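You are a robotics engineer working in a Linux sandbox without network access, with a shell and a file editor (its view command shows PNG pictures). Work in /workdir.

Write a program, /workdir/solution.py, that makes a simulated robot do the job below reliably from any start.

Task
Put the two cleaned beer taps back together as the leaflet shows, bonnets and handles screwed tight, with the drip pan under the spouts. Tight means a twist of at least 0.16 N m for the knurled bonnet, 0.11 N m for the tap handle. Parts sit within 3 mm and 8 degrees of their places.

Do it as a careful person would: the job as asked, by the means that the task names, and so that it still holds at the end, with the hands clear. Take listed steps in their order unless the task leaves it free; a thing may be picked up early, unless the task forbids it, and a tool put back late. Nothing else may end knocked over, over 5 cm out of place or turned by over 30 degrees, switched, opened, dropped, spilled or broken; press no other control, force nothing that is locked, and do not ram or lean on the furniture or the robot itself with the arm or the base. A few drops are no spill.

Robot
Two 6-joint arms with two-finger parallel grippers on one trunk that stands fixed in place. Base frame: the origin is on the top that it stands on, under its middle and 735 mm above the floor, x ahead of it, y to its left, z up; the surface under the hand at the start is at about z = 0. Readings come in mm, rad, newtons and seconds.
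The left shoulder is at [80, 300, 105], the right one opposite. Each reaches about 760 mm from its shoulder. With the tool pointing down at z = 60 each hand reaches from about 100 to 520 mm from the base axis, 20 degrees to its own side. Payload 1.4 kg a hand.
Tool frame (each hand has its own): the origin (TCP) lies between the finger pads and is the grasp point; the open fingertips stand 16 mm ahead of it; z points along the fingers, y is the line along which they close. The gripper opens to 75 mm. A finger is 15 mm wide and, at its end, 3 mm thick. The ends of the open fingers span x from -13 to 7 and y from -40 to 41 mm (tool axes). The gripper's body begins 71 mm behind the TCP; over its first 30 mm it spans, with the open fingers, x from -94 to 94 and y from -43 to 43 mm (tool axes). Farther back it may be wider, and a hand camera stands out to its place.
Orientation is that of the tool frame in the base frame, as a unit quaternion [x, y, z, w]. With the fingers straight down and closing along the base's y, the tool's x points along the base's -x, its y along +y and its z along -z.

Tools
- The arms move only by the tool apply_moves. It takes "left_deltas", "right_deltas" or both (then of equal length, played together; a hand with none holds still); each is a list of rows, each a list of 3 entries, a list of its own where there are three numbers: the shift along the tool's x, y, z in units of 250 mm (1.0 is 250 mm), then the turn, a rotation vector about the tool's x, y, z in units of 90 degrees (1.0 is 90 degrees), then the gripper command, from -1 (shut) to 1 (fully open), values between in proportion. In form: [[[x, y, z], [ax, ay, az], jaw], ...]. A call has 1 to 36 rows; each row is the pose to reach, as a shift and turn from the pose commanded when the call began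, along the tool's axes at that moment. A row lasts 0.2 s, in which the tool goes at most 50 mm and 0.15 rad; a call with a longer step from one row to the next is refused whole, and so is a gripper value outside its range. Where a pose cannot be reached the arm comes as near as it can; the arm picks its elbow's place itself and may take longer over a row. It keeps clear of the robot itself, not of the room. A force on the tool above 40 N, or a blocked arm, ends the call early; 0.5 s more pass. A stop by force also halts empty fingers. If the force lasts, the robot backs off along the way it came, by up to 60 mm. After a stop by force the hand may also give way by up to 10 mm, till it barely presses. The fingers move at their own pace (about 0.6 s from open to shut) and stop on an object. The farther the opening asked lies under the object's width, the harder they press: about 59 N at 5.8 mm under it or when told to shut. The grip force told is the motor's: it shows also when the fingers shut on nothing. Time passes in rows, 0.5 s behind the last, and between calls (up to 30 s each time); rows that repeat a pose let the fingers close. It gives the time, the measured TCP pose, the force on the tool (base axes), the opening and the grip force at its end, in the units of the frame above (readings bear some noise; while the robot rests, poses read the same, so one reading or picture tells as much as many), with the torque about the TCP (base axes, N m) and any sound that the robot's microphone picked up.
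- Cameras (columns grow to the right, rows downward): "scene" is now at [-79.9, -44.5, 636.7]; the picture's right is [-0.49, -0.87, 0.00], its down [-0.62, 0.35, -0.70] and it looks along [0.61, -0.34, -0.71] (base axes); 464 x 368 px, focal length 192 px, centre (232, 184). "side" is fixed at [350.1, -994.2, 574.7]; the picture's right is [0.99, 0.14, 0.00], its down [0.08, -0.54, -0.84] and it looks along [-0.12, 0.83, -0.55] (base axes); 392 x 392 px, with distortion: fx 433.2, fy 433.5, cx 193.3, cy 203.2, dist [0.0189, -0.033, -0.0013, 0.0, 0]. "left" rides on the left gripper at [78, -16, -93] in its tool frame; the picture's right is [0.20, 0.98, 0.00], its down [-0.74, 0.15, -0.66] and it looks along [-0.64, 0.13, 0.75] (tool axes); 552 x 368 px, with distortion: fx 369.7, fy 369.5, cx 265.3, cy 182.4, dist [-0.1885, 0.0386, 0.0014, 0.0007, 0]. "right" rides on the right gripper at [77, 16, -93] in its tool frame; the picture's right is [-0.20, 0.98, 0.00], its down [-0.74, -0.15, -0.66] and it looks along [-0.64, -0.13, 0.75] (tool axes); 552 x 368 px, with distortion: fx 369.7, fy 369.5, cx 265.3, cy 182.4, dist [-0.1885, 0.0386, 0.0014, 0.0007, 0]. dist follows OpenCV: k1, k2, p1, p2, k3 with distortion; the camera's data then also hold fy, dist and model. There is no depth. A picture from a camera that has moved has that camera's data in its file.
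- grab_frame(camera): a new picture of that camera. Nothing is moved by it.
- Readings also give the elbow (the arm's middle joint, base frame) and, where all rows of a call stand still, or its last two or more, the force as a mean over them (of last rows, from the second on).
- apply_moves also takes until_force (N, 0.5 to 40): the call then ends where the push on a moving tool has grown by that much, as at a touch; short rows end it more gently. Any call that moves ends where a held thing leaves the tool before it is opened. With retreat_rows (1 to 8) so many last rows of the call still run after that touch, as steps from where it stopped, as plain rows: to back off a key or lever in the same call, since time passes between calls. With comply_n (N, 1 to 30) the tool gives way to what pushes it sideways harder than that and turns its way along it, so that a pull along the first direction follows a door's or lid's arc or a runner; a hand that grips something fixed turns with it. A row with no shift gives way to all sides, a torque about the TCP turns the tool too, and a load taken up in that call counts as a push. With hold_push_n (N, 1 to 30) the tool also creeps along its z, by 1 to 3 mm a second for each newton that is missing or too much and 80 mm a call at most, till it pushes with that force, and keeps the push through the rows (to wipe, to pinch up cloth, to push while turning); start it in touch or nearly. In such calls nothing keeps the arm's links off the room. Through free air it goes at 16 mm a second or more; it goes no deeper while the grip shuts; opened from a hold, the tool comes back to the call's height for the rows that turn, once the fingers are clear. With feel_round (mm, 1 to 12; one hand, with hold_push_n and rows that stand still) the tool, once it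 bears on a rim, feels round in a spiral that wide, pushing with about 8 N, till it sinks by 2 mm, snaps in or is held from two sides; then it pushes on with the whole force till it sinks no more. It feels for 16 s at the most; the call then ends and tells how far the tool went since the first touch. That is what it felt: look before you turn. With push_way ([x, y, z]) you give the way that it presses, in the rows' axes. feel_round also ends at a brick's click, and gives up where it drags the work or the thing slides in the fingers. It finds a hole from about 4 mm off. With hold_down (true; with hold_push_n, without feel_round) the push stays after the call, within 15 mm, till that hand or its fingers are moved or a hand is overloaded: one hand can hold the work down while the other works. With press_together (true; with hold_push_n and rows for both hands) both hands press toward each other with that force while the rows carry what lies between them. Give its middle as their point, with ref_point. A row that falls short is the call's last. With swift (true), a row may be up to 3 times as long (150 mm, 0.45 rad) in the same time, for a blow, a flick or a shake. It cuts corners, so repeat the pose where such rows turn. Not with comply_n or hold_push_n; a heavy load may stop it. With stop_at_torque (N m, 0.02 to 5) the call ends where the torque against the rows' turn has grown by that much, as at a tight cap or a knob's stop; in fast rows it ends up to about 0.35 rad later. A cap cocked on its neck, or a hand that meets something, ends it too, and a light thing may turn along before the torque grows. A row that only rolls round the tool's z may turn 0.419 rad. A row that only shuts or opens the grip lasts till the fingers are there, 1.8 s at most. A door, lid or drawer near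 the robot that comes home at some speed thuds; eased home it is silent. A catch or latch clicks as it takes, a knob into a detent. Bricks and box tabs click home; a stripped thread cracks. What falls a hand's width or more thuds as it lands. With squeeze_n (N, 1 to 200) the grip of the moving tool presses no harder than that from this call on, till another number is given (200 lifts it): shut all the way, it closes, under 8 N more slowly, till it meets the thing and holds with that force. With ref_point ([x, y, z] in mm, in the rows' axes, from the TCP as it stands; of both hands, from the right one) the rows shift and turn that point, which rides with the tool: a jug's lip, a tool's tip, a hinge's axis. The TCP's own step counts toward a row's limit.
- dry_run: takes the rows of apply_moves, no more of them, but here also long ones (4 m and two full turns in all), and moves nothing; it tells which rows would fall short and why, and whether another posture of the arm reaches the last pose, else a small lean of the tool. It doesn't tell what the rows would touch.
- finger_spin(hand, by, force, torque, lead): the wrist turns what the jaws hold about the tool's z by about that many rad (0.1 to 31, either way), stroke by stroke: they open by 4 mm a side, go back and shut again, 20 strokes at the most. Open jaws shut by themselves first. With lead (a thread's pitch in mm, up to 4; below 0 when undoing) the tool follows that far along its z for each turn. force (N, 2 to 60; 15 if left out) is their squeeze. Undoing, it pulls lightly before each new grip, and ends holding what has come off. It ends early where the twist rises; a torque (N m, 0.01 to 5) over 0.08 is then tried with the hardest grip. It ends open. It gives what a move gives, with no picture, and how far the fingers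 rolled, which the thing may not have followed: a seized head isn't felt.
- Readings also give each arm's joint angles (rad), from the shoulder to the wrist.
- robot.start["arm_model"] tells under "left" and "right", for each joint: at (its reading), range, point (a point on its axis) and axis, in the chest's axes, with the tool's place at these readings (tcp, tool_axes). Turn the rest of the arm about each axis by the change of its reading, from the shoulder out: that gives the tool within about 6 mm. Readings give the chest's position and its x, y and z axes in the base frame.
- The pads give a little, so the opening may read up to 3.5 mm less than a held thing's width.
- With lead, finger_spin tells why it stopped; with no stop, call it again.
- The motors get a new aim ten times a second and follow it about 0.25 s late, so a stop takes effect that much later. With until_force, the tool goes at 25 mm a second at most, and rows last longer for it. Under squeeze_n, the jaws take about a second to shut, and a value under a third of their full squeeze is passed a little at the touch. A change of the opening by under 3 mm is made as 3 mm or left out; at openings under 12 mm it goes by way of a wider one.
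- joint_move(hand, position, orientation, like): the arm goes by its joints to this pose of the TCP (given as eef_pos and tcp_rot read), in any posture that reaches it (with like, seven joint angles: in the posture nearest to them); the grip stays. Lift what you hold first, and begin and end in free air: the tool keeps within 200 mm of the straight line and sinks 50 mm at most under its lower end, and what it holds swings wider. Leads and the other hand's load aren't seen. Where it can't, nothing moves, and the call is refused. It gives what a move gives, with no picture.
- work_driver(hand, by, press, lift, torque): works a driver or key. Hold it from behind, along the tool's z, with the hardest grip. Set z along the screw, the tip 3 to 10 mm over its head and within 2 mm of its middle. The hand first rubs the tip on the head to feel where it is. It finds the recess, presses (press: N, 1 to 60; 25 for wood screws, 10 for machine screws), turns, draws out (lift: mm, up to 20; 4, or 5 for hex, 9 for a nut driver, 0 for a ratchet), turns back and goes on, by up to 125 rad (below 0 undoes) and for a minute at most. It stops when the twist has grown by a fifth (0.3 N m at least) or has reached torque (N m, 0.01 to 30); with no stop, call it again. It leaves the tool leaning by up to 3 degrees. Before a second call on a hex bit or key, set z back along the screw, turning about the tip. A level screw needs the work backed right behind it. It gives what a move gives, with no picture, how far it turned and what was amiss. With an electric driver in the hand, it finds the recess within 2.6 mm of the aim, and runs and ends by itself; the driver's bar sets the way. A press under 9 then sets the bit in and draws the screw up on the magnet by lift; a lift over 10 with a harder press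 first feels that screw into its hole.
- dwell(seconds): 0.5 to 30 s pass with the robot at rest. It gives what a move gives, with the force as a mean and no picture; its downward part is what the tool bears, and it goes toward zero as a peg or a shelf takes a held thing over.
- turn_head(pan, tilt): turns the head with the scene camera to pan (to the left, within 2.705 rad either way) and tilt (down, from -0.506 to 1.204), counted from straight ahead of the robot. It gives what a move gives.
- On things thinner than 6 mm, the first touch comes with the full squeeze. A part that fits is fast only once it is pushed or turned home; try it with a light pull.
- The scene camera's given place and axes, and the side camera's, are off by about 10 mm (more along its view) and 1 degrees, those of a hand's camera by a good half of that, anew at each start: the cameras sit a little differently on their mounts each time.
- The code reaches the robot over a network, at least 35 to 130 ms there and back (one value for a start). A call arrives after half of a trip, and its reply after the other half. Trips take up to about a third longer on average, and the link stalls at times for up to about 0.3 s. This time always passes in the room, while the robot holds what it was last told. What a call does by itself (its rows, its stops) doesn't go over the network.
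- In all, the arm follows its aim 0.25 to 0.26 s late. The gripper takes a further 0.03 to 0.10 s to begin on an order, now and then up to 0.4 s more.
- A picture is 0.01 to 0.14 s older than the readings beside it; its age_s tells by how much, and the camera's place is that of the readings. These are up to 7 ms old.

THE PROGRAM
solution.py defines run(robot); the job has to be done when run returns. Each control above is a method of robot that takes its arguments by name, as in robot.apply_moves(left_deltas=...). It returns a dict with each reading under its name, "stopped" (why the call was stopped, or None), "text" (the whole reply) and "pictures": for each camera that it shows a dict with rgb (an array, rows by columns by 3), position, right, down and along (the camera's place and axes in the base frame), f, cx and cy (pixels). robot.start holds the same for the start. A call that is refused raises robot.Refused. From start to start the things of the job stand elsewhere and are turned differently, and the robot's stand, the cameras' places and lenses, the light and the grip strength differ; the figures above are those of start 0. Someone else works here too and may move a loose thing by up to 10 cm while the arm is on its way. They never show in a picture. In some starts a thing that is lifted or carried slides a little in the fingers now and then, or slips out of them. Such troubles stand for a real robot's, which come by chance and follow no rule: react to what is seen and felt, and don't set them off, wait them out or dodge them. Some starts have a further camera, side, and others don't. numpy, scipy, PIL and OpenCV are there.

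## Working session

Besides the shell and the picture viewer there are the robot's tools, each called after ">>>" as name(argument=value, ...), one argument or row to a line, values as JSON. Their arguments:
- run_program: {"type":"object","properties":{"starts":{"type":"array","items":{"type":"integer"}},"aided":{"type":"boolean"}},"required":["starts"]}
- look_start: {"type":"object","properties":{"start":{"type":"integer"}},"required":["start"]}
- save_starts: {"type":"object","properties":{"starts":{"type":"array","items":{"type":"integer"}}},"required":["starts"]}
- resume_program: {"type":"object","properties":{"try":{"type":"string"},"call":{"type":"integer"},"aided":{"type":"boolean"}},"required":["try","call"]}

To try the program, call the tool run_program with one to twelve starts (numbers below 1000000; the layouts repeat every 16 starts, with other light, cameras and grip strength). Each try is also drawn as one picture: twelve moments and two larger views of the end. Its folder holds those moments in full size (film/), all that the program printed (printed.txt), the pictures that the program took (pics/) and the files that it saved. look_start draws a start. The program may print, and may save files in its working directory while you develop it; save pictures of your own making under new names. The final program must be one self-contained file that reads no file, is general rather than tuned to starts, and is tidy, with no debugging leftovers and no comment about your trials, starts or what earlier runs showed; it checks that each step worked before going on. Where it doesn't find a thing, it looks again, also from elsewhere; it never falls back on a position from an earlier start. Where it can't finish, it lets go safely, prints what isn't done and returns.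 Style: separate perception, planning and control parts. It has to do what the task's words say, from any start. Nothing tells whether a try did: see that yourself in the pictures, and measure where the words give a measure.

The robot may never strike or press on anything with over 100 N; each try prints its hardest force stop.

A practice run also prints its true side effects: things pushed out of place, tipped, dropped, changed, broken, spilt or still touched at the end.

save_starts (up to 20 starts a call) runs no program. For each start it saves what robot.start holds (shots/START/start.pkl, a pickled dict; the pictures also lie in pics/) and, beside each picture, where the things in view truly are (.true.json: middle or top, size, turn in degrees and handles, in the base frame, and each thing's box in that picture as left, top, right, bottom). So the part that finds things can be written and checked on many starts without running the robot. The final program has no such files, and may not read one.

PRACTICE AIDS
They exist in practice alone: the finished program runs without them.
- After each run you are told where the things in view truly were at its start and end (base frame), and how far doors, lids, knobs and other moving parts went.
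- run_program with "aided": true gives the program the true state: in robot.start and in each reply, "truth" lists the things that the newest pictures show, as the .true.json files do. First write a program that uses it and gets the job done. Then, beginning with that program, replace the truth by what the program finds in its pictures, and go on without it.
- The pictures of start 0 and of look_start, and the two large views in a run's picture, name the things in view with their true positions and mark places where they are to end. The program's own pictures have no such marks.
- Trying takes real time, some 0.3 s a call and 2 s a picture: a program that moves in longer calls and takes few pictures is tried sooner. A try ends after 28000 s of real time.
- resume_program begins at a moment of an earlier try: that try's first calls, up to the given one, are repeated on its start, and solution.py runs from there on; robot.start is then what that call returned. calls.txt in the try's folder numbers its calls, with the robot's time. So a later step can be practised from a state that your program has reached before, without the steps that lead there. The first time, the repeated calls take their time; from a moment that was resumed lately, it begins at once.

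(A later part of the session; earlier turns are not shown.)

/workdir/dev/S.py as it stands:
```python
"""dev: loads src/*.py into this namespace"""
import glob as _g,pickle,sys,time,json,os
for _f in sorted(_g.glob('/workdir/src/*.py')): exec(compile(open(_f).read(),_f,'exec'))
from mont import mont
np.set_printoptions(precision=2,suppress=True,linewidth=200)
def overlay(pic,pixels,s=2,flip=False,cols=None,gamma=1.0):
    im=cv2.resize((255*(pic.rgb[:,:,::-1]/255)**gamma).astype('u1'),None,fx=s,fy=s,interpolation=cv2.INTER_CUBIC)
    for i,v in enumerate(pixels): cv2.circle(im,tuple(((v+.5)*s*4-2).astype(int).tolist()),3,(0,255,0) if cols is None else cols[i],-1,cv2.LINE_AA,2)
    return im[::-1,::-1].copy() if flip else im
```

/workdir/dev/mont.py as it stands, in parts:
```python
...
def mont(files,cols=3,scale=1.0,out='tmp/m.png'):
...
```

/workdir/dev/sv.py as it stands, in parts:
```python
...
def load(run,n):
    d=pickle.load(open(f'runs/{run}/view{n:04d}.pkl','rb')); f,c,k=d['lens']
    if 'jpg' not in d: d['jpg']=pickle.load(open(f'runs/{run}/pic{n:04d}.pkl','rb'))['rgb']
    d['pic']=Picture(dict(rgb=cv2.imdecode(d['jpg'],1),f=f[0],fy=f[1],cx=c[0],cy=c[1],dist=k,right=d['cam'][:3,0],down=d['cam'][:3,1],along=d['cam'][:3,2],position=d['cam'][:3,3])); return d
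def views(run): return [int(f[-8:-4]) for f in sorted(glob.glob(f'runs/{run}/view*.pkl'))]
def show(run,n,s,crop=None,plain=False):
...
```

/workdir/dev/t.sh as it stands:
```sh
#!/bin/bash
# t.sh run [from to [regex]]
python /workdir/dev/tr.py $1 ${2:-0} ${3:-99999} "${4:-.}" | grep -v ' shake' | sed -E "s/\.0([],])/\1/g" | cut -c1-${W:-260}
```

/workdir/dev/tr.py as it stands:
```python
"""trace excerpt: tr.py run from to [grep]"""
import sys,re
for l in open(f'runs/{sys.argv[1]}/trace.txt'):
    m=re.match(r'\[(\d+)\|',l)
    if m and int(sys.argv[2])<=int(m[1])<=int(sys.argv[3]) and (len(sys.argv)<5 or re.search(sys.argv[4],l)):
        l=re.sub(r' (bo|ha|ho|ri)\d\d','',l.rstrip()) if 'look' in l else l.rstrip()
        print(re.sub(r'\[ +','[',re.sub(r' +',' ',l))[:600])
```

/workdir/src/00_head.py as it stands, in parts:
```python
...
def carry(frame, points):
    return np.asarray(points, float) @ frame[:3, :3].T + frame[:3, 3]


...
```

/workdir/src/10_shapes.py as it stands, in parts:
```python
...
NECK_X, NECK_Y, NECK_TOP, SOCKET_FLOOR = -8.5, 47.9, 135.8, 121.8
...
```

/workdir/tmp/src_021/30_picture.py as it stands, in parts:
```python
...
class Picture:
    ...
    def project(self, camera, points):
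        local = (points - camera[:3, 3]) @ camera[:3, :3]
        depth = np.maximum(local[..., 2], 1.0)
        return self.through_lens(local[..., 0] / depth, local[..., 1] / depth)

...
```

>>> run_program(
  starts=[3,4,7,8,9,11,13,14,15,16,17,18],
  aided=true,
)

```text
start 3: the program ran to its end; ended at 753 s after 471 calls; force stops 0; side effects: none; picture: runs/024_start3/film.png
truly, at the start (base frame, mm): tap seal middle [280.0, -100.0, 19.0], turned -90.0 degrees; tap lever middle [355.0, -100.0, 42.0], turned -90.0 degrees; bearing ring middle [280.0, -35.0, 20.0], turned -90.0 degrees; tap seal middle [280.0, -420.0, 19.0], turned -90.0 degrees; tap lever middle [355.0, -420.0, 42.0], turned 0.0 degrees; bearing ring middle [280.0, -485.0, 20.0], turned -90.0 degrees; drip pan middle [350.0, -570.0, 18.0], turned 0.0 degrees; knurled bonnet middle [360.0, -20.0, 19.0], turned -90.0 degrees; tap handle middle [440.0, -60.0, 53.0], turned -90.0 degrees; knurled bonnet middle [360.0, -500.0, 19.0], turned -90.0 degrees; tap handle middle [440.0, -460.0, 53.0], turned -90.0 degrees; wash basket middle [355.0, 302.0, 50.0], turned 0.0 degrees; tap board middle [350.0, -260.0, 13.0], turned -90.0 degrees; tap stand middle [377.0, -266.0, 77.0], turned -90.0 degrees; small wooden bin middle [425.0, -790.0, 38.0], turned -90.0 degrees; tap leaflet middle [656.0, -23.0, 133.0], turned -89.0 degrees
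truly, at the end (base frame, mm): tap seal middle [370.0, -218.0, 133.0], turned -120.0 degrees; tap lever middle [357.0, -216.0, 148.0], turned -107.0 degrees; bearing ring middle [280.0, -35.0, 20.0], turned -90.0 degrees; tap seal middle [368.0, -315.0, 133.0], turned -62.0 degrees; tap lever middle [369.0, -314.0, 152.0], turned -90.0 degrees; bearing ring middle [280.0, -485.0, 20.0], turned -90.0 degrees; drip pan middle [328.0, -266.0, 32.0], turned 90.0 degrees; knurled bonnet middle [360.0, -20.0, 19.0], turned -90.0 degrees; tap handle middle [440.0, -60.0, 53.0], turned -90.0 degrees; knurled bonnet middle [360.0, -500.0, 19.0], turned -90.0 degrees; tap handle middle [440.0, -460.0, 53.0], turned -90.0 degrees; wash basket middle [355.0, 302.0, 50.0], turned 0.0 degrees; tap stand middle [377.0, -266.0, 77.0], turned -90.0 degrees; tap board middle [350.0, -260.0, 13.0], turned -90.0 degrees; tap leaflet middle [656.0, -23.0, 133.0], turned -89.0 degrees
Stopped because a lever was not found. Not done: lever of the left tap, ring of the right tap, ring of the left tap, bonnet of the right tap, bonnet of the left tap, handle of the right tap, handle of the left tap.
real 774 cpu 49 calls 471

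start 4: the program ran to its end; ended at 900 s after 487 calls; force stops 0; side effects: none; picture: runs/024_start4/film.png
truly, at the start (base frame, mm): tap seal middle [280.0, -100.0, 19.0], turned -90.0 degrees; tap lever middle [355.0, -100.0, 42.0], turned -90.0 degrees; bearing ring middle [280.0, -35.0, 20.0], turned -90.0 degrees; tap seal middle [280.0, -420.0, 19.0], turned -90.0 degrees; tap lever middle [355.0, -420.0, 42.0], turned 0.0 degrees; bearing ring middle [280.0, -485.0, 20.0], turned -90.0 degrees; drip pan middle [350.0, -570.0, 18.0], turned 0.0 degrees; knurled bonnet middle [360.0, -20.0, 19.0], turned -90.0 degrees; tap handle middle [440.0, -60.0, 53.0], turned -90.0 degrees; knurled bonnet middle [360.0, -500.0, 19.0], turned -90.0 degrees; tap handle middle [440.0, -460.0, 53.0], turned -90.0 degrees; wash basket middle [355.0, 302.0, 50.0], turned 0.0 degrees; tap leaflet middle [629.0, 45.0, 133.0], turned -92.0 degrees; tap board middle [350.0, -260.0, 13.0], turned -90.0 degrees; small wooden bin middle [425.0, -790.0, 38.0], turned -90.0 degrees; tap stand middle [380.0, -260.0, 77.0], turned -90.0 degrees
truly, at the end (base frame, mm): tap seal middle [373.0, -212.0, 133.0], turned -115.0 degrees; tap lever middle [373.0, -212.0, 152.0], turned -87.0 degrees; bearing ring middle [373.0, -212.0, 146.0], turned -122.0 degrees; tap seal middle [372.0, -307.0, 133.0], turned -63.0 degrees; tap lever middle [373.0, -308.0, 152.0], turned -91.0 degrees; bearing ring middle [373.0, -308.0, 146.0], turned -51.0 degrees; drip pan middle [331.0, -261.0, 32.0], turned 90.0 degrees; knurled bonnet middle [372.0, -212.0, 147.0], turned -121.0 degrees; tap handle middle [373.0, -212.0, 218.0], turned -105.0 degrees; knurled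 bonnet middle [372.0, -308.0, 147.0], turned -56.0 degrees; tap handle middle [373.0, -308.0, 218.0], turned -68.0 degrees; wash basket middle [355.0, 302.0, 50.0], turned 0.0 degrees; tap stand middle [380.0, -260.0, 77.0], turned -90.0 degrees; tap board middle [350.0, -260.0, 13.0], turned -90.0 degrees; tap leaflet middle [629.0, 45.0, 133.0], turned -92.0 degrees
Both taps are put together and the drip pan is in place.
real 926 cpu 63 calls 487

start 7: the program ran to its end; ended at 932 s after 478 calls; force stops 0; side effects: none; picture: runs/024_start7/film.png
truly, at the start (base frame, mm): tap seal middle [280.0, -100.0, 19.0], turned -90.0 degrees; tap lever middle [355.0, -100.0, 42.0], turned -90.0 degrees; bearing ring middle [280.0, -35.0, 20.0], turned -90.0 degrees; tap seal middle [280.0, -420.0, 19.0], turned -90.0 degrees; tap lever middle [355.0, -420.0, 42.0], turned 0.0 degrees; bearing ring middle [280.0, -485.0, 20.0], turned -90.0 degrees; drip pan middle [350.0, -570.0, 18.0], turned 0.0 degrees; knurled bonnet middle [360.0, -20.0, 19.0], turned -90.0 degrees; tap handle middle [440.0, -60.0, 53.0], turned -90.0 degrees; knurled bonnet middle [360.0, -500.0, 19.0], turned -90.0 degrees; tap handle middle [440.0, -460.0, 53.0], turned -90.0 degrees; wash basket middle [355.0, 302.0, 50.0], turned 0.0 degrees; tap board middle [350.0, -260.0, 13.0], turned -90.0 degrees; tap stand middle [380.0, -260.0, 77.0], turned -90.0 degrees; small wooden bin middle [425.0, -790.0, 38.0], turned -90.0 degrees; tap leaflet middle [636.0, 2.0, 133.0], turned -90.0 degrees
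truly, at the end (base frame, mm): tap seal middle [372.0, -212.0, 133.0], turned -117.0 degrees; tap lever middle [372.0, -212.0, 152.0], turned -88.0 degrees; bearing ring middle [373.0, -212.0, 146.0], turned -124.0 degrees; tap seal middle [372.0, -308.0, 133.0], turned -63.0 degrees; tap lever middle [372.0, -308.0, 152.0], turned -88.0 degrees; bearing ring middle [372.0, -308.0, 146.0], turned -52.0 degrees; drip pan middle [330.0, -262.0, 32.0], turned 90.0 degrees; knurled bonnet middle [372.0, -212.0, 147.0], turned -119.0 degrees; tap handle middle [372.0, -212.0, 218.0], turned -106.0 degrees; knurled bonnet middle [372.0, -308.0, 147.0], turned -48.0 degrees; tap handle middle [372.0, -308.0, 218.0], turned -68.0 degrees; wash basket middle [355.0, 302.0, 50.0], turned 0.0 degrees; tap stand middle [380.0, -260.0, 77.0], turned -90.0 degrees; tap board middle [350.0, -260.0, 13.0], turned -90.0 degrees; tap leaflet middle [636.0, 2.0, 133.0], turned -90.0 degrees
Both taps are put together and the drip pan is in place.
real 930 cpu 60 calls 478

start 8: the program ran to its end; ended at 733 s after 475 calls; force stops 0; side effects: none; picture: runs/024_start8/film.png
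truly, at the start (base frame, mm): tap seal middle [280.0, -100.0, 19.0], turned -90.0 degrees; tap lever middle [355.0, -100.0, 42.0], turned -90.0 degrees; bearing ring middle [280.0, -35.0, 20.0], turned -90.0 degrees; tap seal middle [280.0, -420.0, 19.0], turned -90.0 degrees; tap lever middle [355.0, -420.0, 42.0], turned 0.0 degrees; bearing ring middle [280.0, -485.0, 20.0], turned -90.0 degrees; drip pan middle [350.0, -570.0, 18.0], turned 0.0 degrees; knurled bonnet middle [360.0, -20.0, 19.0], turned -90.0 degrees; tap handle middle [440.0, -60.0, 53.0], turned -90.0 degrees; knurled bonnet middle [360.0, -500.0, 19.0], turned -90.0 degrees; tap handle middle [440.0, -460.0, 53.0], turned -90.0 degrees; wash basket middle [355.0, 302.0, 50.0], turned 0.0 degrees; tap leaflet middle [636.0, 128.0, 133.0], turned -90.0 degrees; tap board middle [350.0, -260.0, 13.0], turned -90.0 degrees; small wooden bin middle [425.0, -790.0, 38.0], turned -90.0 degrees; tap stand middle [380.0, -260.0, 77.0], turned -90.0 degrees
truly, at the end (base frame, mm): tap seal middle [372.0, -212.0, 133.0], turned -116.0 degrees; tap lever middle [372.0, -212.0, 152.0], turned -85.0 degrees; bearing ring middle [372.0, -212.0, 146.0], turned -123.0 degrees; tap seal middle [372.0, -308.0, 133.0], turned -64.0 degrees; tap lever middle [372.0, -308.0, 152.0], turned -87.0 degrees; bearing ring middle [372.0, -307.0, 146.0], turned -53.0 degrees; drip pan middle [332.0, -259.0, 32.0], turned 90.0 degrees; knurled bonnet middle [360.0, -20.0, 19.0], turned -90.0 degrees; tap handle middle [440.0, -60.0, 53.0], turned -90.0 degrees; knurled bonnet middle [360.0, -500.0, 19.0], turned -90.0 degrees; tap handle middle [440.0, -460.0, 53.0], turned -90.0 degrees; wash basket middle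 [355.0, 302.0, 50.0], turned 0.0 degrees; tap stand middle [380.0, -260.0, 77.0], turned -90.0 degrees; tap board middle [350.0, -260.0, 13.0], turned -90.0 degrees; tap leaflet middle [636.0, 128.0, 133.0], turned -90.0 degrees
Stopped because a ring was not found. Not done: ring of the left tap, bonnet of the right tap, bonnet of the left tap, handle of the right tap, handle of the left tap.
real 694 cpu 56 calls 475

start 9: the program ran to its end; ended at 406 s after 310 calls; force stops 0; side effects: none; picture: runs/024_start9/film.png
truly, at the start (base frame, mm): tap lever middle [355.0, -100.0, 42.0], turned -90.0 degrees; tap seal middle [280.0, -420.0, 19.0], turned -90.0 degrees; tap lever middle [355.0, -420.0, 42.0], turned 0.0 degrees; bearing ring middle [280.0, -485.0, 20.0], turned -90.0 degrees; drip pan middle [350.0, -570.0, 18.0], turned 0.0 degrees; knurled bonnet middle [360.0, -20.0, 19.0], turned -90.0 degrees; tap handle middle [440.0, -60.0, 53.0], turned -90.0 degrees; knurled bonnet middle [360.0, -500.0, 19.0], turned -90.0 degrees; tap handle middle [440.0, -460.0, 53.0], turned -90.0 degrees; wash basket middle [355.0, 302.0, 50.0], turned 0.0 degrees; tap leaflet middle [644.0, 81.0, 133.0], turned -91.0 degrees; tap board middle [350.0, -260.0, 13.0], turned -90.0 degrees; small wooden bin middle [425.0, -790.0, 38.0], turned -90.0 degrees; tap stand middle [380.0, -261.0, 77.0], turned -90.0 degrees
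truly, at the end (base frame, mm): tap lever middle [355.0, -100.0, 42.0], turned -90.0 degrees; tap lever middle [355.0, -420.0, 42.0], turned 0.0 degrees; bearing ring middle [280.0, -485.0, 20.0], turned -90.0 degrees; drip pan middle [330.0, -260.0, 32.0], turned 90.0 degrees; knurled bonnet middle [360.0, -20.0, 19.0], turned -90.0 degrees; tap handle middle [440.0, -60.0, 53.0], turned -90.0 degrees; knurled bonnet middle [360.0, -500.0, 19.0], turned -90.0 degrees; tap handle middle [440.0, -460.0, 53.0], turned -90.0 degrees; wash basket middle [355.0, 302.0, 50.0], turned 0.0 degrees; tap stand middle [380.0, -261.0, 77.0], turned -90.0 degrees; tap board middle [350.0, -260.0, 13.0], turned -90.0 degrees; tap leaflet middle [644.0, 81.0, 133.0], turned -91.0 degrees
Stopped because a seal was not found. Not done: seal of the left tap, lever of the right tap, lever of the left tap, ring of the right tap, ring of the left tap, bonnet of the right tap, bonnet of the left tap, handle of the right tap, handle of the left tap.
real 389 cpu 35 calls 310

start 11: the program ran to its end; ended at 834 s after 445 calls; force stops 0; side effects: none; picture: runs/024_start11/film.png
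truly, at the start (base frame, mm): tap lever middle [355.0, -100.0, 42.0], turned -90.0 degrees; tap seal middle [280.0, -420.0, 19.0], turned -90.0 degrees; tap lever middle [355.0, -420.0, 42.0], turned 0.0 degrees; bearing ring middle [280.0, -485.0, 20.0], turned -90.0 degrees; drip pan middle [350.0, -570.0, 18.0], turned 0.0 degrees; knurled bonnet middle [360.0, -20.0, 19.0], turned -90.0 degrees; tap handle middle [440.0, -60.0, 53.0], turned -90.0 degrees; knurled bonnet middle [360.0, -500.0, 19.0], turned -90.0 degrees; tap handle middle [440.0, -460.0, 53.0], turned -90.0 degrees; wash basket middle [355.0, 302.0, 50.0], turned 0.0 degrees; tap leaflet middle [642.0, 47.0, 133.0], turned -86.0 degrees; tap board middle [350.0, -260.0, 13.0], turned -90.0 degrees; tap stand middle [380.0, -260.0, 77.0], turned -90.0 degrees; small wooden bin middle [425.0, -790.0, 38.0], turned -90.0 degrees
truly, at the end (base frame, mm): tap lever middle [372.0, -212.0, 152.0], turned -85.0 degrees; tap seal middle [372.0, -308.0, 133.0], turned -62.0 degrees; tap lever middle [372.0, -308.0, 152.0], turned -88.0 degrees; bearing ring middle [372.0, -308.0, 146.0], turned -49.0 degrees; drip pan middle [330.0, -259.0, 32.0], turned 90.0 degrees; knurled bonnet middle [372.0, -212.0, 147.0], turned -119.0 degrees; tap handle middle [372.0, -212.0, 218.0], turned -107.0 degrees; knurled bonnet middle [372.0, -308.0, 147.0], turned -56.0 degrees; tap handle middle [372.0, -308.0, 218.0], turned -68.0 degrees; wash basket middle [355.0, 302.0, 50.0], turned 0.0 degrees; tap stand middle [380.0, -260.0, 77.0], turned -90.0 degrees; tap board middle [350.0, -260.0, 13.0], turned -90.0 degrees; tap leaflet middle [642.0, 47.0, 133.0], turned -86.0 degrees
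Both taps are put together and the drip pan is in place.
real 814 cpu 58 calls 445

start 13: the program ran to its end; ended at 892 s after 512 calls; force stops 0; side effects: none; picture: runs/024_start13/film.png
truly, at the start (base frame, mm): tap lever middle [355.0, -100.0, 42.0], turned -90.0 degrees; bearing ring middle [280.0, -35.0, 20.0], turned -90.0 degrees; tap seal middle [280.0, -420.0, 19.0], turned -90.0 degrees; tap lever middle [355.0, -420.0, 42.0], turned 0.0 degrees; bearing ring middle [280.0, -485.0, 20.0], turned -90.0 degrees; drip pan middle [350.0, -570.0, 18.0], turned 0.0 degrees; knurled bonnet middle [360.0, -20.0, 19.0], turned -90.0 degrees; tap handle middle [440.0, -60.0, 53.0], turned -90.0 degrees; knurled bonnet middle [360.0, -500.0, 19.0], turned -90.0 degrees; tap handle middle [440.0, -460.0, 53.0], turned -90.0 degrees; wash basket middle [355.0, 302.0, 50.0], turned 0.0 degrees; tap leaflet middle [621.0, 25.0, 133.0], turned -91.0 degrees; tap board middle [350.0, -260.0, 13.0], turned -90.0 degrees; tap stand middle [380.0, -260.0, 77.0], turned -90.0 degrees; small wooden bin middle [425.0, -790.0, 38.0], turned -90.0 degrees
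truly, at the end (base frame, mm): tap lever middle [372.0, -212.0, 152.0], turned -86.0 degrees; bearing ring middle [372.0, -212.0, 146.0], turned -125.0 degrees; tap lever middle [372.0, -308.0, 152.0], turned -89.0 degrees; bearing ring middle [372.0, -308.0, 146.0], turned -47.0 degrees; drip pan middle [330.0, -259.0, 32.0], turned 90.0 degrees; knurled bonnet middle [372.0, -212.0, 147.0], turned -118.0 degrees; tap handle middle [440.0, -60.0, 53.0], turned -90.0 degrees; knurled bonnet middle [372.0, -308.0, 147.0], turned -55.0 degrees; tap handle middle [488.0, -481.0, 20.0], turned -121.0 degrees; wash basket middle [355.0, 302.0, 50.0], turned 0.0 degrees; tap stand middle [380.0, -260.0, 77.0], turned -90.0 degrees; tap board middle [350.0, -260.0, 13.0], turned -90.0 degrees; tap leaflet middle [621.0, 25.0, 133.0], turned -91.0 degrees
Stopped because the handle is not where it should be. Not done: handle of the right tap, handle of the left tap.
real 869 cpu 67 calls 512

start 14: the program ran to its end; ended at 442 s after 319 calls; force stops 0; side effects: none; picture: runs/024_start14/film.png
truly, at the start (base frame, mm): tap lever middle [355.0, -100.0, 42.0], turned -90.0 degrees; tap seal middle [280.0, -420.0, 19.0], turned -90.0 degrees; tap lever middle [355.0, -420.0, 42.0], turned 0.0 degrees; drip pan middle [350.0, -570.0, 18.0], turned 0.0 degrees; knurled bonnet middle [360.0, -20.0, 19.0], turned -90.0 degrees; tap handle middle [440.0, -60.0, 53.0], turned -90.0 degrees; knurled bonnet middle [360.0, -500.0, 19.0], turned -90.0 degrees; tap handle middle [440.0, -460.0, 53.0], turned -90.0 degrees; wash basket middle [355.0, 302.0, 50.0], turned 0.0 degrees; tap leaflet middle [627.0, 73.0, 133.0], turned -89.0 degrees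; tap board middle [350.0, -260.0, 13.0], turned -90.0 degrees; small wooden bin middle [425.0, -790.0, 38.0], turned -90.0 degrees; tap stand middle [380.0, -260.0, 77.0], turned -90.0 degrees
truly, at the end (base frame, mm): tap lever middle [355.0, -100.0, 42.0], turned -90.0 degrees; tap lever middle [355.0, -420.0, 42.0], turned 0.0 degrees; bearing ring middle [280.0, -485.0, 20.0], turned -90.0 degrees; drip pan middle [332.0, -259.0, 32.0], turned 90.0 degrees; knurled bonnet middle [360.0, -20.0, 19.0], turned -90.0 degrees; tap handle middle [440.0, -60.0, 53.0], turned -90.0 degrees; knurled bonnet middle [360.0, -500.0, 19.0], turned -90.0 degrees; tap handle middle [440.0, -460.0, 53.0], turned -90.0 degrees; wash basket middle [355.0, 302.0, 50.0], turned 0.0 degrees; tap stand middle [380.0, -260.0, 77.0], turned -90.0 degrees; tap board middle [350.0, -260.0, 13.0], turned -90.0 degrees; tap leaflet middle [627.0, 73.0, 133.0], turned -89.0 degrees
Stopped because a seal was not found. Not done: seal of the left tap, lever of the right tap, lever of the left tap, ring of the right tap, ring of the left tap, bonnet of the right tap, bonnet of the left tap, handle of the right tap, handle of the left tap.
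real 418 cpu 37 calls 319

start 15: the program ran to its end; ended at 794 s after 434 calls; force stops 0; side effects: none; picture: runs/024_start15/film.png
truly, at the start (base frame, mm): tap seal middle [280.0, -100.0, 19.0], turned -90.0 degrees; tap lever middle [355.0, -100.0, 42.0], turned -90.0 degrees; bearing ring middle [280.0, -35.0, 20.0], turned -90.0 degrees; tap seal middle [280.0, -420.0, 19.0], turned -90.0 degrees; tap lever middle [355.0, -420.0, 42.0], turned 0.0 degrees; bearing ring middle [280.0, -485.0, 20.0], turned -90.0 degrees; drip pan middle [350.0, -570.0, 18.0], turned 0.0 degrees; knurled bonnet middle [360.0, -20.0, 19.0], turned -90.0 degrees; tap handle middle [440.0, -60.0, 53.0], turned -90.0 degrees; knurled bonnet middle [360.0, -500.0, 19.0], turned -90.0 degrees; tap handle middle [440.0, -460.0, 53.0], turned -90.0 degrees; wash basket middle [355.0, 302.0, 50.0], turned 0.0 degrees; tap leaflet middle [634.0, 125.0, 133.0], turned -90.0 degrees; tap board middle [350.0, -260.0, 13.0], turned -90.0 degrees; tap stand middle [380.0, -260.0, 77.0], turned -90.0 degrees; small wooden bin middle [425.0, -790.0, 38.0], turned -90.0 degrees
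truly, at the end (base frame, mm): tap seal middle [372.0, -212.0, 133.0], turned -117.0 degrees; tap lever middle [372.0, -212.0, 152.0], turned -87.0 degrees; bearing ring middle [372.0, -213.0, 146.0], turned -126.0 degrees; tap seal middle [372.0, -308.0, 133.0], turned -79.0 degrees; tap lever middle [372.0, -308.0, 152.0], turned -90.0 degrees; bearing ring middle [372.0, -308.0, 146.0], turned -50.0 degrees; drip pan middle [330.0, -260.0, 32.0], turned 92.0 degrees; knurled bonnet middle [372.0, -212.0, 147.0], turned -119.0 degrees; tap handle middle [372.0, -212.0, 218.0], turned -106.0 degrees; knurled bonnet middle [372.0, -308.0, 147.0], turned -53.0 degrees; tap handle middle [372.0, -308.0, 218.0], turned -68.0 degrees; wash basket middle [355.0, 302.0, 50.0], turned 0.0 degrees; tap stand middle [380.0, -260.0, 77.0], turned -90.0 degrees; tap board middle [350.0, -260.0, 13.0], turned -90.0 degrees; tap leaflet middle [634.0, 125.0, 133.0], turned -90.0 degrees
Both taps are put together and the drip pan is in place.
real 800 cpu 59 calls 434

start 16: the program ran to its end; ended at 688 s after 460 calls; force stops 0; side effects: none; picture: runs/024_start16/film.png
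truly, at the start (base frame, mm): tap lever middle [355.0, -100.0, 42.0], turned -90.0 degrees; tap seal middle [280.0, -420.0, 19.0], turned -90.0 degrees; tap lever middle [355.0, -420.0, 42.0], turned 0.0 degrees; bearing ring middle [280.0, -485.0, 20.0], turned -90.0 degrees; drip pan middle [350.0, -570.0, 18.0], turned 0.0 degrees; knurled bonnet middle [360.0, -20.0, 19.0], turned -90.0 degrees; tap handle middle [440.0, -60.0, 53.0], turned -90.0 degrees; knurled bonnet middle [360.0, -500.0, 19.0], turned -90.0 degrees; tap handle middle [440.0, -460.0, 53.0], turned -90.0 degrees; wash basket middle [355.0, 302.0, 50.0], turned 0.0 degrees; tap leaflet middle [641.0, 87.0, 133.0], turned -84.0 degrees; tap board middle [350.0, -260.0, 13.0], turned -90.0 degrees; tap stand middle [380.0, -260.0, 77.0], turned -90.0 degrees; small wooden bin middle [425.0, -790.0, 38.0], turned -90.0 degrees
truly, at the end (base frame, mm): tap lever middle [374.0, -187.0, 35.0], turned 20.0 degrees; tap lever middle [372.0, -308.0, 152.0], turned -88.0 degrees; bearing ring middle [280.0, -485.0, 20.0], turned -90.0 degrees; drip pan middle [332.0, -259.0, 32.0], turned 90.0 degrees; knurled bonnet middle [360.0, -20.0, 19.0], turned -90.0 degrees; tap handle middle [440.0, -60.0, 53.0], turned -90.0 degrees; knurled bonnet middle [360.0, -500.0, 19.0], turned -90.0 degrees; tap handle middle [440.0, -460.0, 53.0], turned -90.0 degrees; wash basket middle [355.0, 302.0, 50.0], turned 0.0 degrees; tap stand middle [380.0, -260.0, 77.0], turned -90.0 degrees; tap board middle [350.0, -260.0, 13.0], turned -90.0 degrees; tap leaflet middle [641.0, 87.0, 133.0], turned -84.0 degrees
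Stopped because a lever was not found. Not done: lever of the left tap, ring of the right tap, ring of the left tap, bonnet of the right tap, bonnet of the left tap, handle of the right tap, handle of the left tap.
real 668 cpu 47 calls 460

start 17: the program ran to its end; ended at 834 s after 450 calls; force stops 0; side effects: none; picture: runs/024_start17/film.png
truly, at the start (base frame, mm): tap lever middle [355.0, -100.0, 42.0], turned -90.0 degrees; tap seal middle [280.0, -420.0, 19.0], turned -90.0 degrees; tap lever middle [355.0, -420.0, 42.0], turned 0.0 degrees; bearing ring middle [280.0, -485.0, 20.0], turned -90.0 degrees; drip pan middle [350.0, -570.0, 18.0], turned 0.0 degrees; knurled bonnet middle [360.0, -20.0, 19.0], turned -90.0 degrees; tap handle middle [440.0, -60.0, 53.0], turned -90.0 degrees; knurled bonnet middle [360.0, -500.0, 19.0], turned -90.0 degrees; tap handle middle [440.0, -460.0, 53.0], turned -90.0 degrees; wash basket middle [355.0, 302.0, 50.0], turned 0.0 degrees; tap leaflet middle [648.0, 58.0, 133.0], turned -88.0 degrees; tap board middle [350.0, -260.0, 13.0], turned -90.0 degrees; tap stand middle [380.0, -260.0, 77.0], turned -90.0 degrees; small wooden bin middle [425.0, -790.0, 38.0], turned -90.0 degrees
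truly, at the end (base frame, mm): tap lever middle [372.0, -212.0, 152.0], turned -90.0 degrees; tap lever middle [372.0, -308.0, 152.0], turned -86.0 degrees; drip pan middle [330.0, -257.0, 36.0], turned 91.0 degrees; knurled bonnet middle [372.0, -212.0, 147.0], turned -119.0 degrees; tap handle middle [372.0, -212.0, 218.0], turned -106.0 degrees; knurled bonnet middle [372.0, -308.0, 147.0], turned -53.0 degrees; tap handle middle [372.0, -308.0, 218.0], turned -68.0 degrees; wash basket middle [355.0, 302.0, 50.0], turned 0.0 degrees; tap stand middle [380.0, -260.0, 77.0], turned -90.0 degrees; tap board middle [350.0, -260.0, 13.0], turned -90.0 degrees; tap leaflet middle [648.0, 58.0, 133.0], turned -88.0 degrees
Both taps are put together and the drip pan is in place.
real 859 cpu 60 calls 450

start 18: the program ran to its end; ended at 827 s after 443 calls; force stops 0; side effects: none; picture: runs/024_start18/film.png
truly, at the start (base frame, mm): tap seal middle [280.0, -100.0, 19.0], turned -90.0 degrees; tap lever middle [355.0, -100.0, 42.0], turned -90.0 degrees; bearing ring middle [280.0, -35.0, 20.0], turned -90.0 degrees; tap seal middle [280.0, -420.0, 19.0], turned -90.0 degrees; tap lever middle [355.0, -420.0, 42.0], turned 0.0 degrees; bearing ring middle [280.0, -485.0, 20.0], turned -90.0 degrees; drip pan middle [350.0, -570.0, 18.0], turned 0.0 degrees; knurled bonnet middle [360.0, -20.0, 19.0], turned -90.0 degrees; tap handle middle [440.0, -60.0, 53.0], turned -90.0 degrees; knurled bonnet middle [360.0, -500.0, 19.0], turned -90.0 degrees; tap handle middle [440.0, -460.0, 53.0], turned -90.0 degrees; wash basket middle [355.0, 302.0, 50.0], turned 0.0 degrees; tap board middle [350.0, -260.0, 13.0], turned -90.0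 degrees; tap stand middle [380.0, -260.0, 77.0], turned -90.0 degrees; tap leaflet middle [656.0, 5.0, 133.0], turned -90.0 degrees; small wooden bin middle [425.0, -790.0, 38.0], turned -90.0 degrees
truly, at the end (base frame, mm): tap seal middle [373.0, -212.0, 133.0], turned -117.0 degrees; tap lever middle [373.0, -212.0, 152.0], turned -90.0 degrees; bearing ring middle [373.0, -212.0, 146.0], turned -122.0 degrees; tap seal middle [372.0, -308.0, 133.0], turned -62.0 degrees; tap lever middle [372.0, -308.0, 152.0], turned -91.0 degrees; bearing ring middle [372.0, -308.0, 146.0], turned -48.0 degrees; drip pan middle [331.0, -261.0, 32.0], turned 90.0 degrees; knurled bonnet middle [372.0, -212.0, 147.0], turned -121.0 degrees; tap handle middle [373.0, -212.0, 218.0], turned -106.0 degrees; knurled bonnet middle [372.0, -308.0, 147.0], turned -50.0 degrees; tap handle middle [372.0, -308.0, 218.0], turned -68.0 degrees; wash basket middle [355.0, 302.0, 50.0], turned 0.0 degrees; tap stand middle [380.0, -260.0, 77.0], turned -90.0 degrees; tap board middle [350.0, -260.0, 13.0], turned -90.0 degrees; tap leaflet middle [656.0, 5.0, 133.0], turned -90.0 degrees
Both taps are put together and the drip pan is in place.
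real 807 cpu 59 calls 443
```

```bash
cd /workdir && cat > dev/ev.py <<'E'
"""per run: troubles, and true moves of things that are not in the hand"""
import pickle,sys,glob,re,numpy as np
def events(d):
    L=pickle.load(open(d+'/log.pkl','rb')); out=[]
    for l in open(d+'/trace.txt'):
        if 'TROUBLE' in l or '!!' in l or 'Traceback' in l:
            m=re.match(r'\[(\d+)\|\d+\] (.*)',l); t=m.group(2).replace('TROUBLE ','T: ').split('  <- ')[0][:130]
            if not out or out[-1][1]!=t: out.append((int(m.group(1)),t))
        if 'DONE pan' in l: out.append((int(l[1:l.index('|')]),'pan '+re.sub(r'\s+',' ',l[l.index('pan pan')+8:]).strip()[:110])) if ', 0, [' not in l else 0
    last={}
    for n,name,r in L:
        for t in r.get('truth',[]):
            k=t.get('id',None) or t['name'].split()[-1]
            if k in('basket','leaflet','bin','board'): continue
            c=np.array(t['centre']); old=last.setdefault(k,[])
            if not old or min(np.linalg.norm(c-o) for o in old)>4:
                free=np.linalg.norm(c-r['right_eef_pos'])>45 if 'right_eef_pos' in r else False
                if free or (name=='apply_moves' and r['right_opening']<2):
                    if n>36: out.append((n,f'{k} at {c.astype(int).tolist()} tilt {t["tilt"]}'))
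                    old.append(c)
                elif name=='apply_moves' and r['right_finger_force']<1: old.append(c)
    return sorted(out)
for d in sorted(glob.glob(f'/workdir/runs/{sys.argv[1]}*'),key=lambda d:int(d.split('start')[1])):
    print(d.split('/')[-1],'; '.join(f'[{n}] {t}' for n,t in events(d)))
E
python dev/ev.py 024; python -c "
import pickle
print(pickle.load(open('/workdir/runs/024_start3/log.pkl','rb'))[5][2]['truth'][0])"
```

```text
024_start3 [69] pan at [325, -267, 32] tilt 0; [308] T: the lever is not where it should be; [348] T: a lever was not found
024_start4 [73] pan at [308, -259, 32] tilt 0; [86] pan at [326, -262, 32] tilt 0; [89] pan at [331, -261, 32] tilt 0; [410] T: the handle is not where it should be
024_start7 [86] pan at [325, -261, 32] tilt 0; [87] pan at [330, -262, 32] tilt 0
024_start8 [69] pan at [327, -259, 32] tilt 0; [70] pan at [332, -259, 32] tilt 0; [312] T: the ring is not where it should be; [352] T: a ring was not found
024_start9 [70] pan at [326, -260, 32] tilt 0; [147] T: the seal is not where it should be; [187] T: a seal was not found
024_start11 [70] pan at [326, -259, 32] tilt 0
024_start13 [69] pan at [325, -259, 32] tilt 0; [70] pan at [330, -260, 32] tilt 0; [421] T: the handle did not go over the stem; [430] handle at [488, -481, 20] tilt 87; [437] T: the handle is not where it should be
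024_start14 [50] !! apply_moves ['stopped in row 5 (right hand): the held thing left the tool; the commanded pose is now the measured one']; [51] T: the arm stopped in row 5 (right hand): the held thing left the tool; the commanded pose is now the measured one; [92] pan at [326, -259, 32] tilt 0; [94] pan at [332, -259, 32] tilt 0; [156] T: the seal is not where it should be; [196] T: a seal was not found
024_start15 [67] pan at [324, -258, 36] tilt 3; [68] pan at [330, -257, 36] tilt 3; [80] pan at [330, -260, 32] tilt 0
024_start16 [69] pan at [325, -259, 32] tilt 0; [71] pan at [332, -259, 32] tilt 0; [171] T: the lever is not where it should be; [290] lever at [374, -187, 35] tilt 70; [337] T: a lever was not found
024_start17 [80] pan at [326, -256, 36] tilt 3; [81] pan at [330, -257, 36] tilt 3; [87] pan [-44.2 0.2 12.2] [89.7 -3. -0.6] 0.79 [('pan', [330.0, -257.0, 36.0], 91.0, 3, [23.0, 49.0])]
024_start18 [82] pan at [325, -261, 32] tilt 0; [83] pan at [331, -261, 32] tilt 0
{'name': 'tap seal', 'centre': [280.0, -100.0, 19.0], 'size': [18.0, 18.0, 4.0], 'yaw': -90.0, 'tilt': 0, 'foot_top_z': [17.0, 21.0]}
```

```bash
cd /workdir && for x in "9 125 147" "14 138 156" "8 296 312"; do set -- $x; echo == $1; W=210 dev/t.sh 024_start$1 $2 $3 'look|dip|let go|inspect|TROU' | tail -9; done; PYTHONPATH=$PYTHONPATH:dev python - <<'E'
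from sv import *
ims=[]
for run,last in (('024_start9',147),('024_start14',156),('024_start8',312)):
    V=[n for n in views(run) if n<=last][-4:]
    for n in V:
        d=load(run,n); t=[p for k,p in d['things'] if k=='stand'][0]; c=d['pic'].size-1-d['pic'].project(d['cam'],carry(t,[NECK_X,NECK_Y,132]))
        ims.append(show(run,n,2,[c[0]-60,c[1]-50,c[0]+60,c[1]+50],n!=V[0]))
mont(ims,4,1)
E
```

```text
== 9
[132|219] look [377.2 -215.2 156.4] corr [0. 0.7 -0. 1.7 -0.5 1.5] st79 held [-2.1 0.2 16. ] [-7.2 -1.1 -56.8] 0.76 77
[138|233] look [377.1 -216.7 156.3] corr [0.1 -0.1 -0.1 -0.4 0. 0.2] st78 held [-2.1 0.2 15.9] [-7.3 -1.1 -56.8] 0.75 77
[139|235] dip 6.514483541646797 at [-8.8 47.7 137.3] F [-4. -1.3 -0.6]
[140|236] let go [('seal', [373, -213, 133], -117, 0, [131, 135]), ('seal', [371, -308, 133], -64, 0, [131, 135])]
[143|239] look [347.3 -223. 191.9] corr [0.6 0.3 0.7 -0.1 -3.8 0.3] st75 pa85 se51
[145|241] look [352.4 -239.5 189.2] corr [0. -0.4 -0.2 -0.6 1. -0.7] st74 se58
[147|244] look [344.3 -215. 190.5] corr [-0.7 -0.3 -0.2 -0.6 3. 1.4] st75 pa85 se49
[147|244] inspect False seal [-8.2 47.7 122.3] [0.6 -0.1 -0.1] 0.49 18 [('seal', [373, -213, 133], -117, 0, [131, 135]), ('seal', [371, -308, 133], -64, 0, [131, 135])]
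[147|244] TROUBLE the seal is not where it should be <- run carry_out carry_out fit_seal miss
== 14
[146|254] dip 2.2990290687283164 at [-9.5 47.5 140. ] F [-2.7 -0.4 0.1]
[147|254] look [381. -206.8 157.1] corr [0.2 -0.1 0.5 0.5 -1.9 0.1] st77 held [1.5 0.3 16.8] [-9.5 -0.8 -56.5] 0.67 78
[148|256] dip 5.985124375229674 at [-8.5 47.6 136.9] F [-3.3 -1. 1.4]
[149|258] let go [('seal', [373, -212, 137], -109, 37, [128, 145]), ('seal', [372, -308, 133], -80, 0, [131, 135])]
[152|260] look [345.8 -214.7 192.4] corr [0. 0.2 0.3 -0.3 -0.8 0.3] st70 pa85 se43
[154|263] look [353.2 -229.7 189.3] corr [-0.1 -0. -0.6 -0.8 1.8 -1. ] st73 se51
[156|266] look [344.1 -206.1 190.4] corr [-0. -0.1 -0. 0.8 0.7 1. ] st71 pa85 se42
[156|266] inspect False seal [-8.3 47.9 124.2] [-0.5 -0.3 -0.3] 0.42 23 [('seal', [373, -212, 137], -109, 37, [128, 145]), ('seal', [372, -308, 133], -80, 0, [131, 135])]
[156|266] TROUBLE the seal is not where it should be <- run carry_out carry_out fit_seal miss
== 8
[301|539] look [376.4 -215.6 198. ] corr [0.5 0.4 0.3 0.8 -2.5 0.4] st76 le63 held [-0.1 0. 16.4] [-16.2 -0.1 -55. ] 0.7 68
[302|542] dip 8.326471753754788 at [-8.4 48.3 175.3] F [-1.5 0.4 1.3]
[304|548] look [378.3 -215.6 154.8] corr [0.7 0.6 0.2 0.8 -2.1 0.5] st78 le67 held [-0.1 0. 16.2] [-16.2 -0.2 -55. ] 0.6 68
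[305|550] let go [('ring', [372, -212, 146], -123, 0, [143, 149]), ('ring', [372, -307, 146], -53, 0, [143, 149])]
[308|552] look [351. -223.2 190. ] corr [2. 0.2 -0.4 1.3 -4.8 -2.1] st74 le69
[310|554] look [349.9 -239.4 191.6] corr [-2.7 -0.5 -0.1 -1.2 7.5 -1.3] st76 le60
[312|558] look [344.5 -214.2 190.8] corr [-0.4 -0. -0.3 -1.2 2.2 7.8] st71 pa81 le63
[312|558] inspect False ring [-8.3 48. 137.3] [0.3 -0.4 1.1] 0.63 51 [('ring', [372, -212, 146], -123, 0, [143, 149]), ('ring', [372, -307, 146], -53, 0, [143, 149])]
[312|558] TROUBLE the ring is not where it should be <- run carry_out carry_out fit_ring miss
```

View /workdir/tmp/m.png

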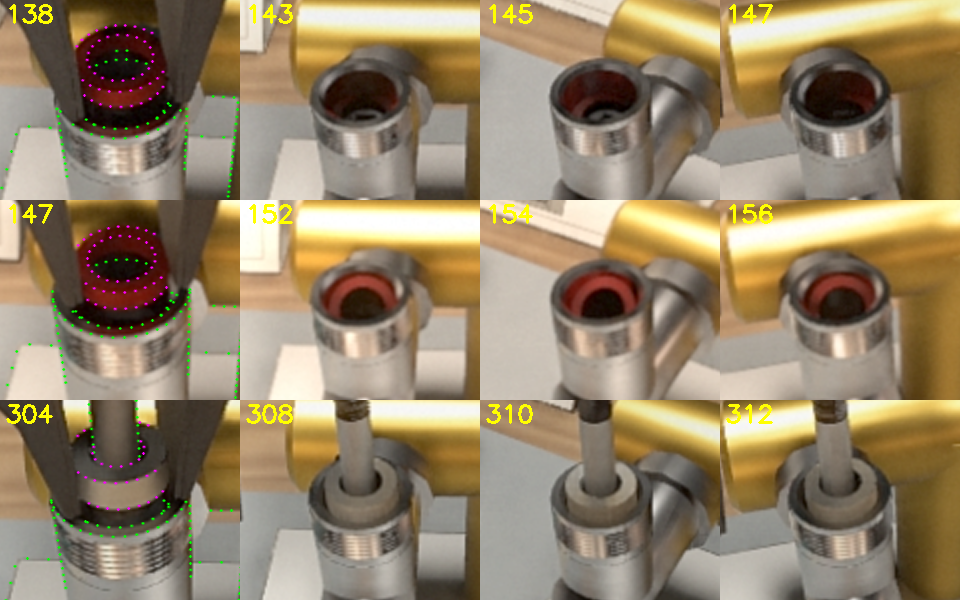

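```bash
cd /workdir && for x in "3 255 308" "16 150 171" "16 262 297"; do set -- $x; echo == $1; W=200 dev/t.sh 024_start$1 $2 $3 'dip|let go|inspect|TROU|glide|held' | grep -v trim | sed -E 's/corr \[[^]]*\]//; s/(dip -?[0-9]+\.[0-9])[0-9]*/\1/' | tail -14; done
```

```text
== 3
[273|506] look [355.9 -215.4 179.8]  st77 se14 le57 held [11.7 2.1 32.7] [-23.1 -4. -52.3] 0.47 136
[274|510] dip 9.4 at [-9. 48.2 122.3] F [-6.7 -3.2 -0.5]
[275|514] glide err [1.1 0.1 -9.3 -9.9 22.9 1.7] F [-2.5 -1.8 2.7]
[276|517] glide err [-1.2 -0.4 -0.6 -4.5 10.6 -0.5] F [-1.3 -0.8 -1. ]
[278|522] dip 3.6 at [-9.3 48. 129.3] F [-2.3 -0.4 0.5]
[279|522] look [355.4 -215.4 182.3]  st78 le59 held [18.4 3.6 35.1] [-31.3 -6.7 -47.5] 0.51 139
[285|536] look [362.8 -216.7 184.5]  st79 se0 le59 held [18.4 3.6 35.1] [-31.3 -6.7 -47.5] 0.39 133
[288|542] look [362.6 -217.3 184.5]  st78 se0 held [18.4 3.6 35.1] [-31.3 -6.7 -47.5] 0.35 129
[292|550] look [361.9 -216.9 184.4]  st80 se0 le59 held [18.4 3.6 35.1] [-31.3 -6.7 -47.5] 0.42 125
[298|567] dip 8.6 at [-8.3 47.4 117. ] F [-2.4 -1.4 -2.3]
[300|576] glide err [-2.5 0.2 -2.3 1.7 8.7 6.3] F [1.2 -0.4 -0.1]
[301|577] let go [('lever', [357, -216, 148], -107, 93, [138, 158]), ('lever', [369, -314, 152], -90, 0, [121, 183])]
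[308|586] inspect False lever [-8.5 47.9 131.7] [0.2 -0.2 -0. ] 0.47 75 [('lever', [357, -216, 148], -107, 93, [138, 158]), ('lever', [369, -314, 152], -90, 0, [121, 183])]
[308|586] TROUBLE the lever is not where it should be <- run carry_out carry_out fit_lever miss
== 16
[152|259] look [339.8 -426.8 45.9]  st77 held [1.6 -0.1 26.4] [-9.7 0.3 -56.5] 0.77 30
[154|261] look [338.8 -426.2 59.8]  st78 held [1.5 -0.1 26.3] [-9.4 0.3 -56.5] 0.74 30
[156|262] look [339.1 -426.5 66.6]  st78 held [1.5 -0.1 26.3] [-9.3 0.3 -56.5] 0.77 30
[158|263] look [338.2 -426.1 71.8]  st79 held [1.5 -0.1 26.3] [-9.2 0.2 -56.5] 0.76 29
[163|276] dip 2.6 at [-22.9 -161.2 18.3] F [-3.5 2.4 -0.1]
[164|276] look [340. -427. 62.9]  st79 held [0.8 -0.4 27.3] [-10. 1.2 -56.4] 0.71 76
[165|281] dip 16.6 at [-24.5 -160.3 20.3] F [-2.1 0.9 1. ]
[166|282] let go []
[171|291] TROUBLE the lever is not where it should be <- carry_out fit_lever take_lever take miss
== 16
[262|456] look [327.1 -226.5 200.9]  st72 pa83 held [1.9 -0.1 25.6] [-9.9 0.2 -56.4] 0.72 81
[264|457] look [358.9 -217.5 189.9]  st77 se42 held [2.5 -0.1 24.1] [-7.7 0.5 -56.8] 0.78 83
[266|463] dip 12.8 at [-10.6 47.4 126.5] F [-6.1 -1.3 -3.7]
[267|463] look [360.1 -219.3 168.5]  st76 pa85 held [6.7 -0.2 28.1] [-10.9 1.2 -56.2] 0.69 107
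[270|469] look [364. -219.2 173.5]  st76 held [12.7 0.1 31.7] [-14.7 0.6 -55.4] 0.58 133
[276|483] look [369.1 -219.4 179.4]  st75 se39 held [12.7 0.1 31.7] [-14.7 0.6 -55.4] 0.49 158
[282|497] look [367.9 -219.5 179.4]  st76 held [19.6 0.6 34.4] [-17.2 -0.8 -54.6] 0.54 149
[288|514] dip 9.2 at [-8.1 47.6 118.5] F [-4.2 -0.9 -1.9]
[289|519] glide err [-1.8 -1. -1.4 -6.1 11.7 3.3] F [-2.2 -0.8 -2.6]
[290|520] let go [('lever', [372, -308, 152], -88, 0, [121, 183])]
[297|528] inspect False lever [-8.5 47.9 131.7] [1.2 -0.1 -0. ] 0.32 78 [('lever', [372, -308, 152], -88, 0, [121, 183])]
[297|528] TROUBLE the lever is not where it should be <- run carry_out carry_out fit_lever miss
```

```bash
cd /workdir && W=200 dev/t.sh 024_start3 225 274 'dip|let go|inspect|TROU|glide|held|grip' | grep -v trim | sed -E 's/corr \[[^]]*\]//; s/(dip -?[0-9]+\.[0-9])[0-9]*/\1/' | tail -16; W=200 dev/t.sh 024_start16 243 262 'dip|let go|inspect|TROU|glide|held|grip' | grep -v trim | sed -E 's/corr \[[^]]*\]//'; PYTHONPATH=$PYTHONPATH:dev python - <<'E'
from sv import *
V=[n for n in views('024_start3') if 250<n<=286]; print(V)
ims=[show('024_start3',n,1.2,'tall') for n in V[-9:-3]]+[show('024_start16',n,1.2,'tall') for n in (262,264,267,270,276,171)]
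mont(ims,6,1)
E
```

```text
[235|409] look [361.2 -216.1 172.1]  st77 le59 held [7.4 0.6 27.8] [-14.9 -0.9 -55.3] 0.59 103
[241|423] look [361.2 -216.1 172.6]  st76 le59 held [7.6 0.7 27.8] [-15.2 -0.8 -55.2] 0.59 104
[247|440] dip 8.2 at [-10.8 47.6 121.5] F [-6.6 -1.8 -0.8]
[248|445] glide err [2.1 0.3 -6.2 -5.3 9. 7. ] F [-0.7 0.3 3.6]
[249|449] glide err [-4.1 1. -1.6 7.6 30.5 4. ] F [-0.9 -0.3 -1.5]
[254|462] dip 3.0 at [-8.9 47.7 130.7] F [-0.5 -0.2 1.2]
[255|462] look [358.7 -216.2 178.5]  st77 se1 le56 held [7.6 0.7 27.8] [-15.2 -0.8 -55.2] 0.47 133
[261|477] look [357. -216.4 176.3]  st77 le59 held [11.7 2.1 32.7] [-23.1 -4. -52.3] 0.52 125
[263|480] look [362.7 -217.5 179.3]  st77 se0 le59 held [11.7 2.1 32.7] [-23.1 -4. -52.3] 0.46 149
[264|484] dip 8.8 at [-8.2 47.7 124.6] F [-6.7 -2.2 0.3]
[265|490] glide err [1. -1.7 -10.1 -22.8 25.5 5.6] F [0.9 -0.4 4.5]
[266|493] glide err [-0.5 -0.4 -1.9 -3.9 8.7 -0.1] F [0.5 0.4 -0.3]
[269|501] dip 3.2 at [-9.6 47.9 127.2] F [-3.6 -0.6 -1.5]
[270|501] look [355.6 -215.4 179.7]  st78 se13 le57 held [11.7 2.1 32.7] [-23.1 -4. -52.3] 0.36 118
[273|506] look [355.9 -215.4 179.8]  st77 se14 le57 held [11.7 2.1 32.7] [-23.1 -4. -52.3] 0.47 136
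[274|510] dip 9.4 at [-9. 48.2 122.3] F [-6.7 -3.2 -0.5]
[247|433] glide err [1.9 0.1 -1.2 2.4 -5.5 3.5] F [-2.6 -3. -1.8]
[253|446] grip (0, 20) 6.7 40.8
[254|446] look [346.1 -106.1 45.4]  st77 held [1.7 0. 25.9] [-10.2 0.1 -56.4] 0.83 28
[256|448] look [345.2 -107.3 59.2]  st75 held [1.8 -0. 25.8] [-10.1 0. -56.4] 0.8 29
[258|450] look [345.1 -107.1 65.5]  st76 held [1.7 -0. 25.7] [-9.9 0.1 -56.4] 0.81 28
[260|451] look [343.6 -107.7 70.3]  st74 held [1.8 -0. 25.6] [-9.8 0. -56.4] 0.79 27
[262|456] look [327.1 -226.5 200.9]  st72 pa83 held [1.9 -0.1 25.6] [-9.9 0.2 -56.4] 0.72 81
[255, 261, 263, 270, 273, 279, 285]
```

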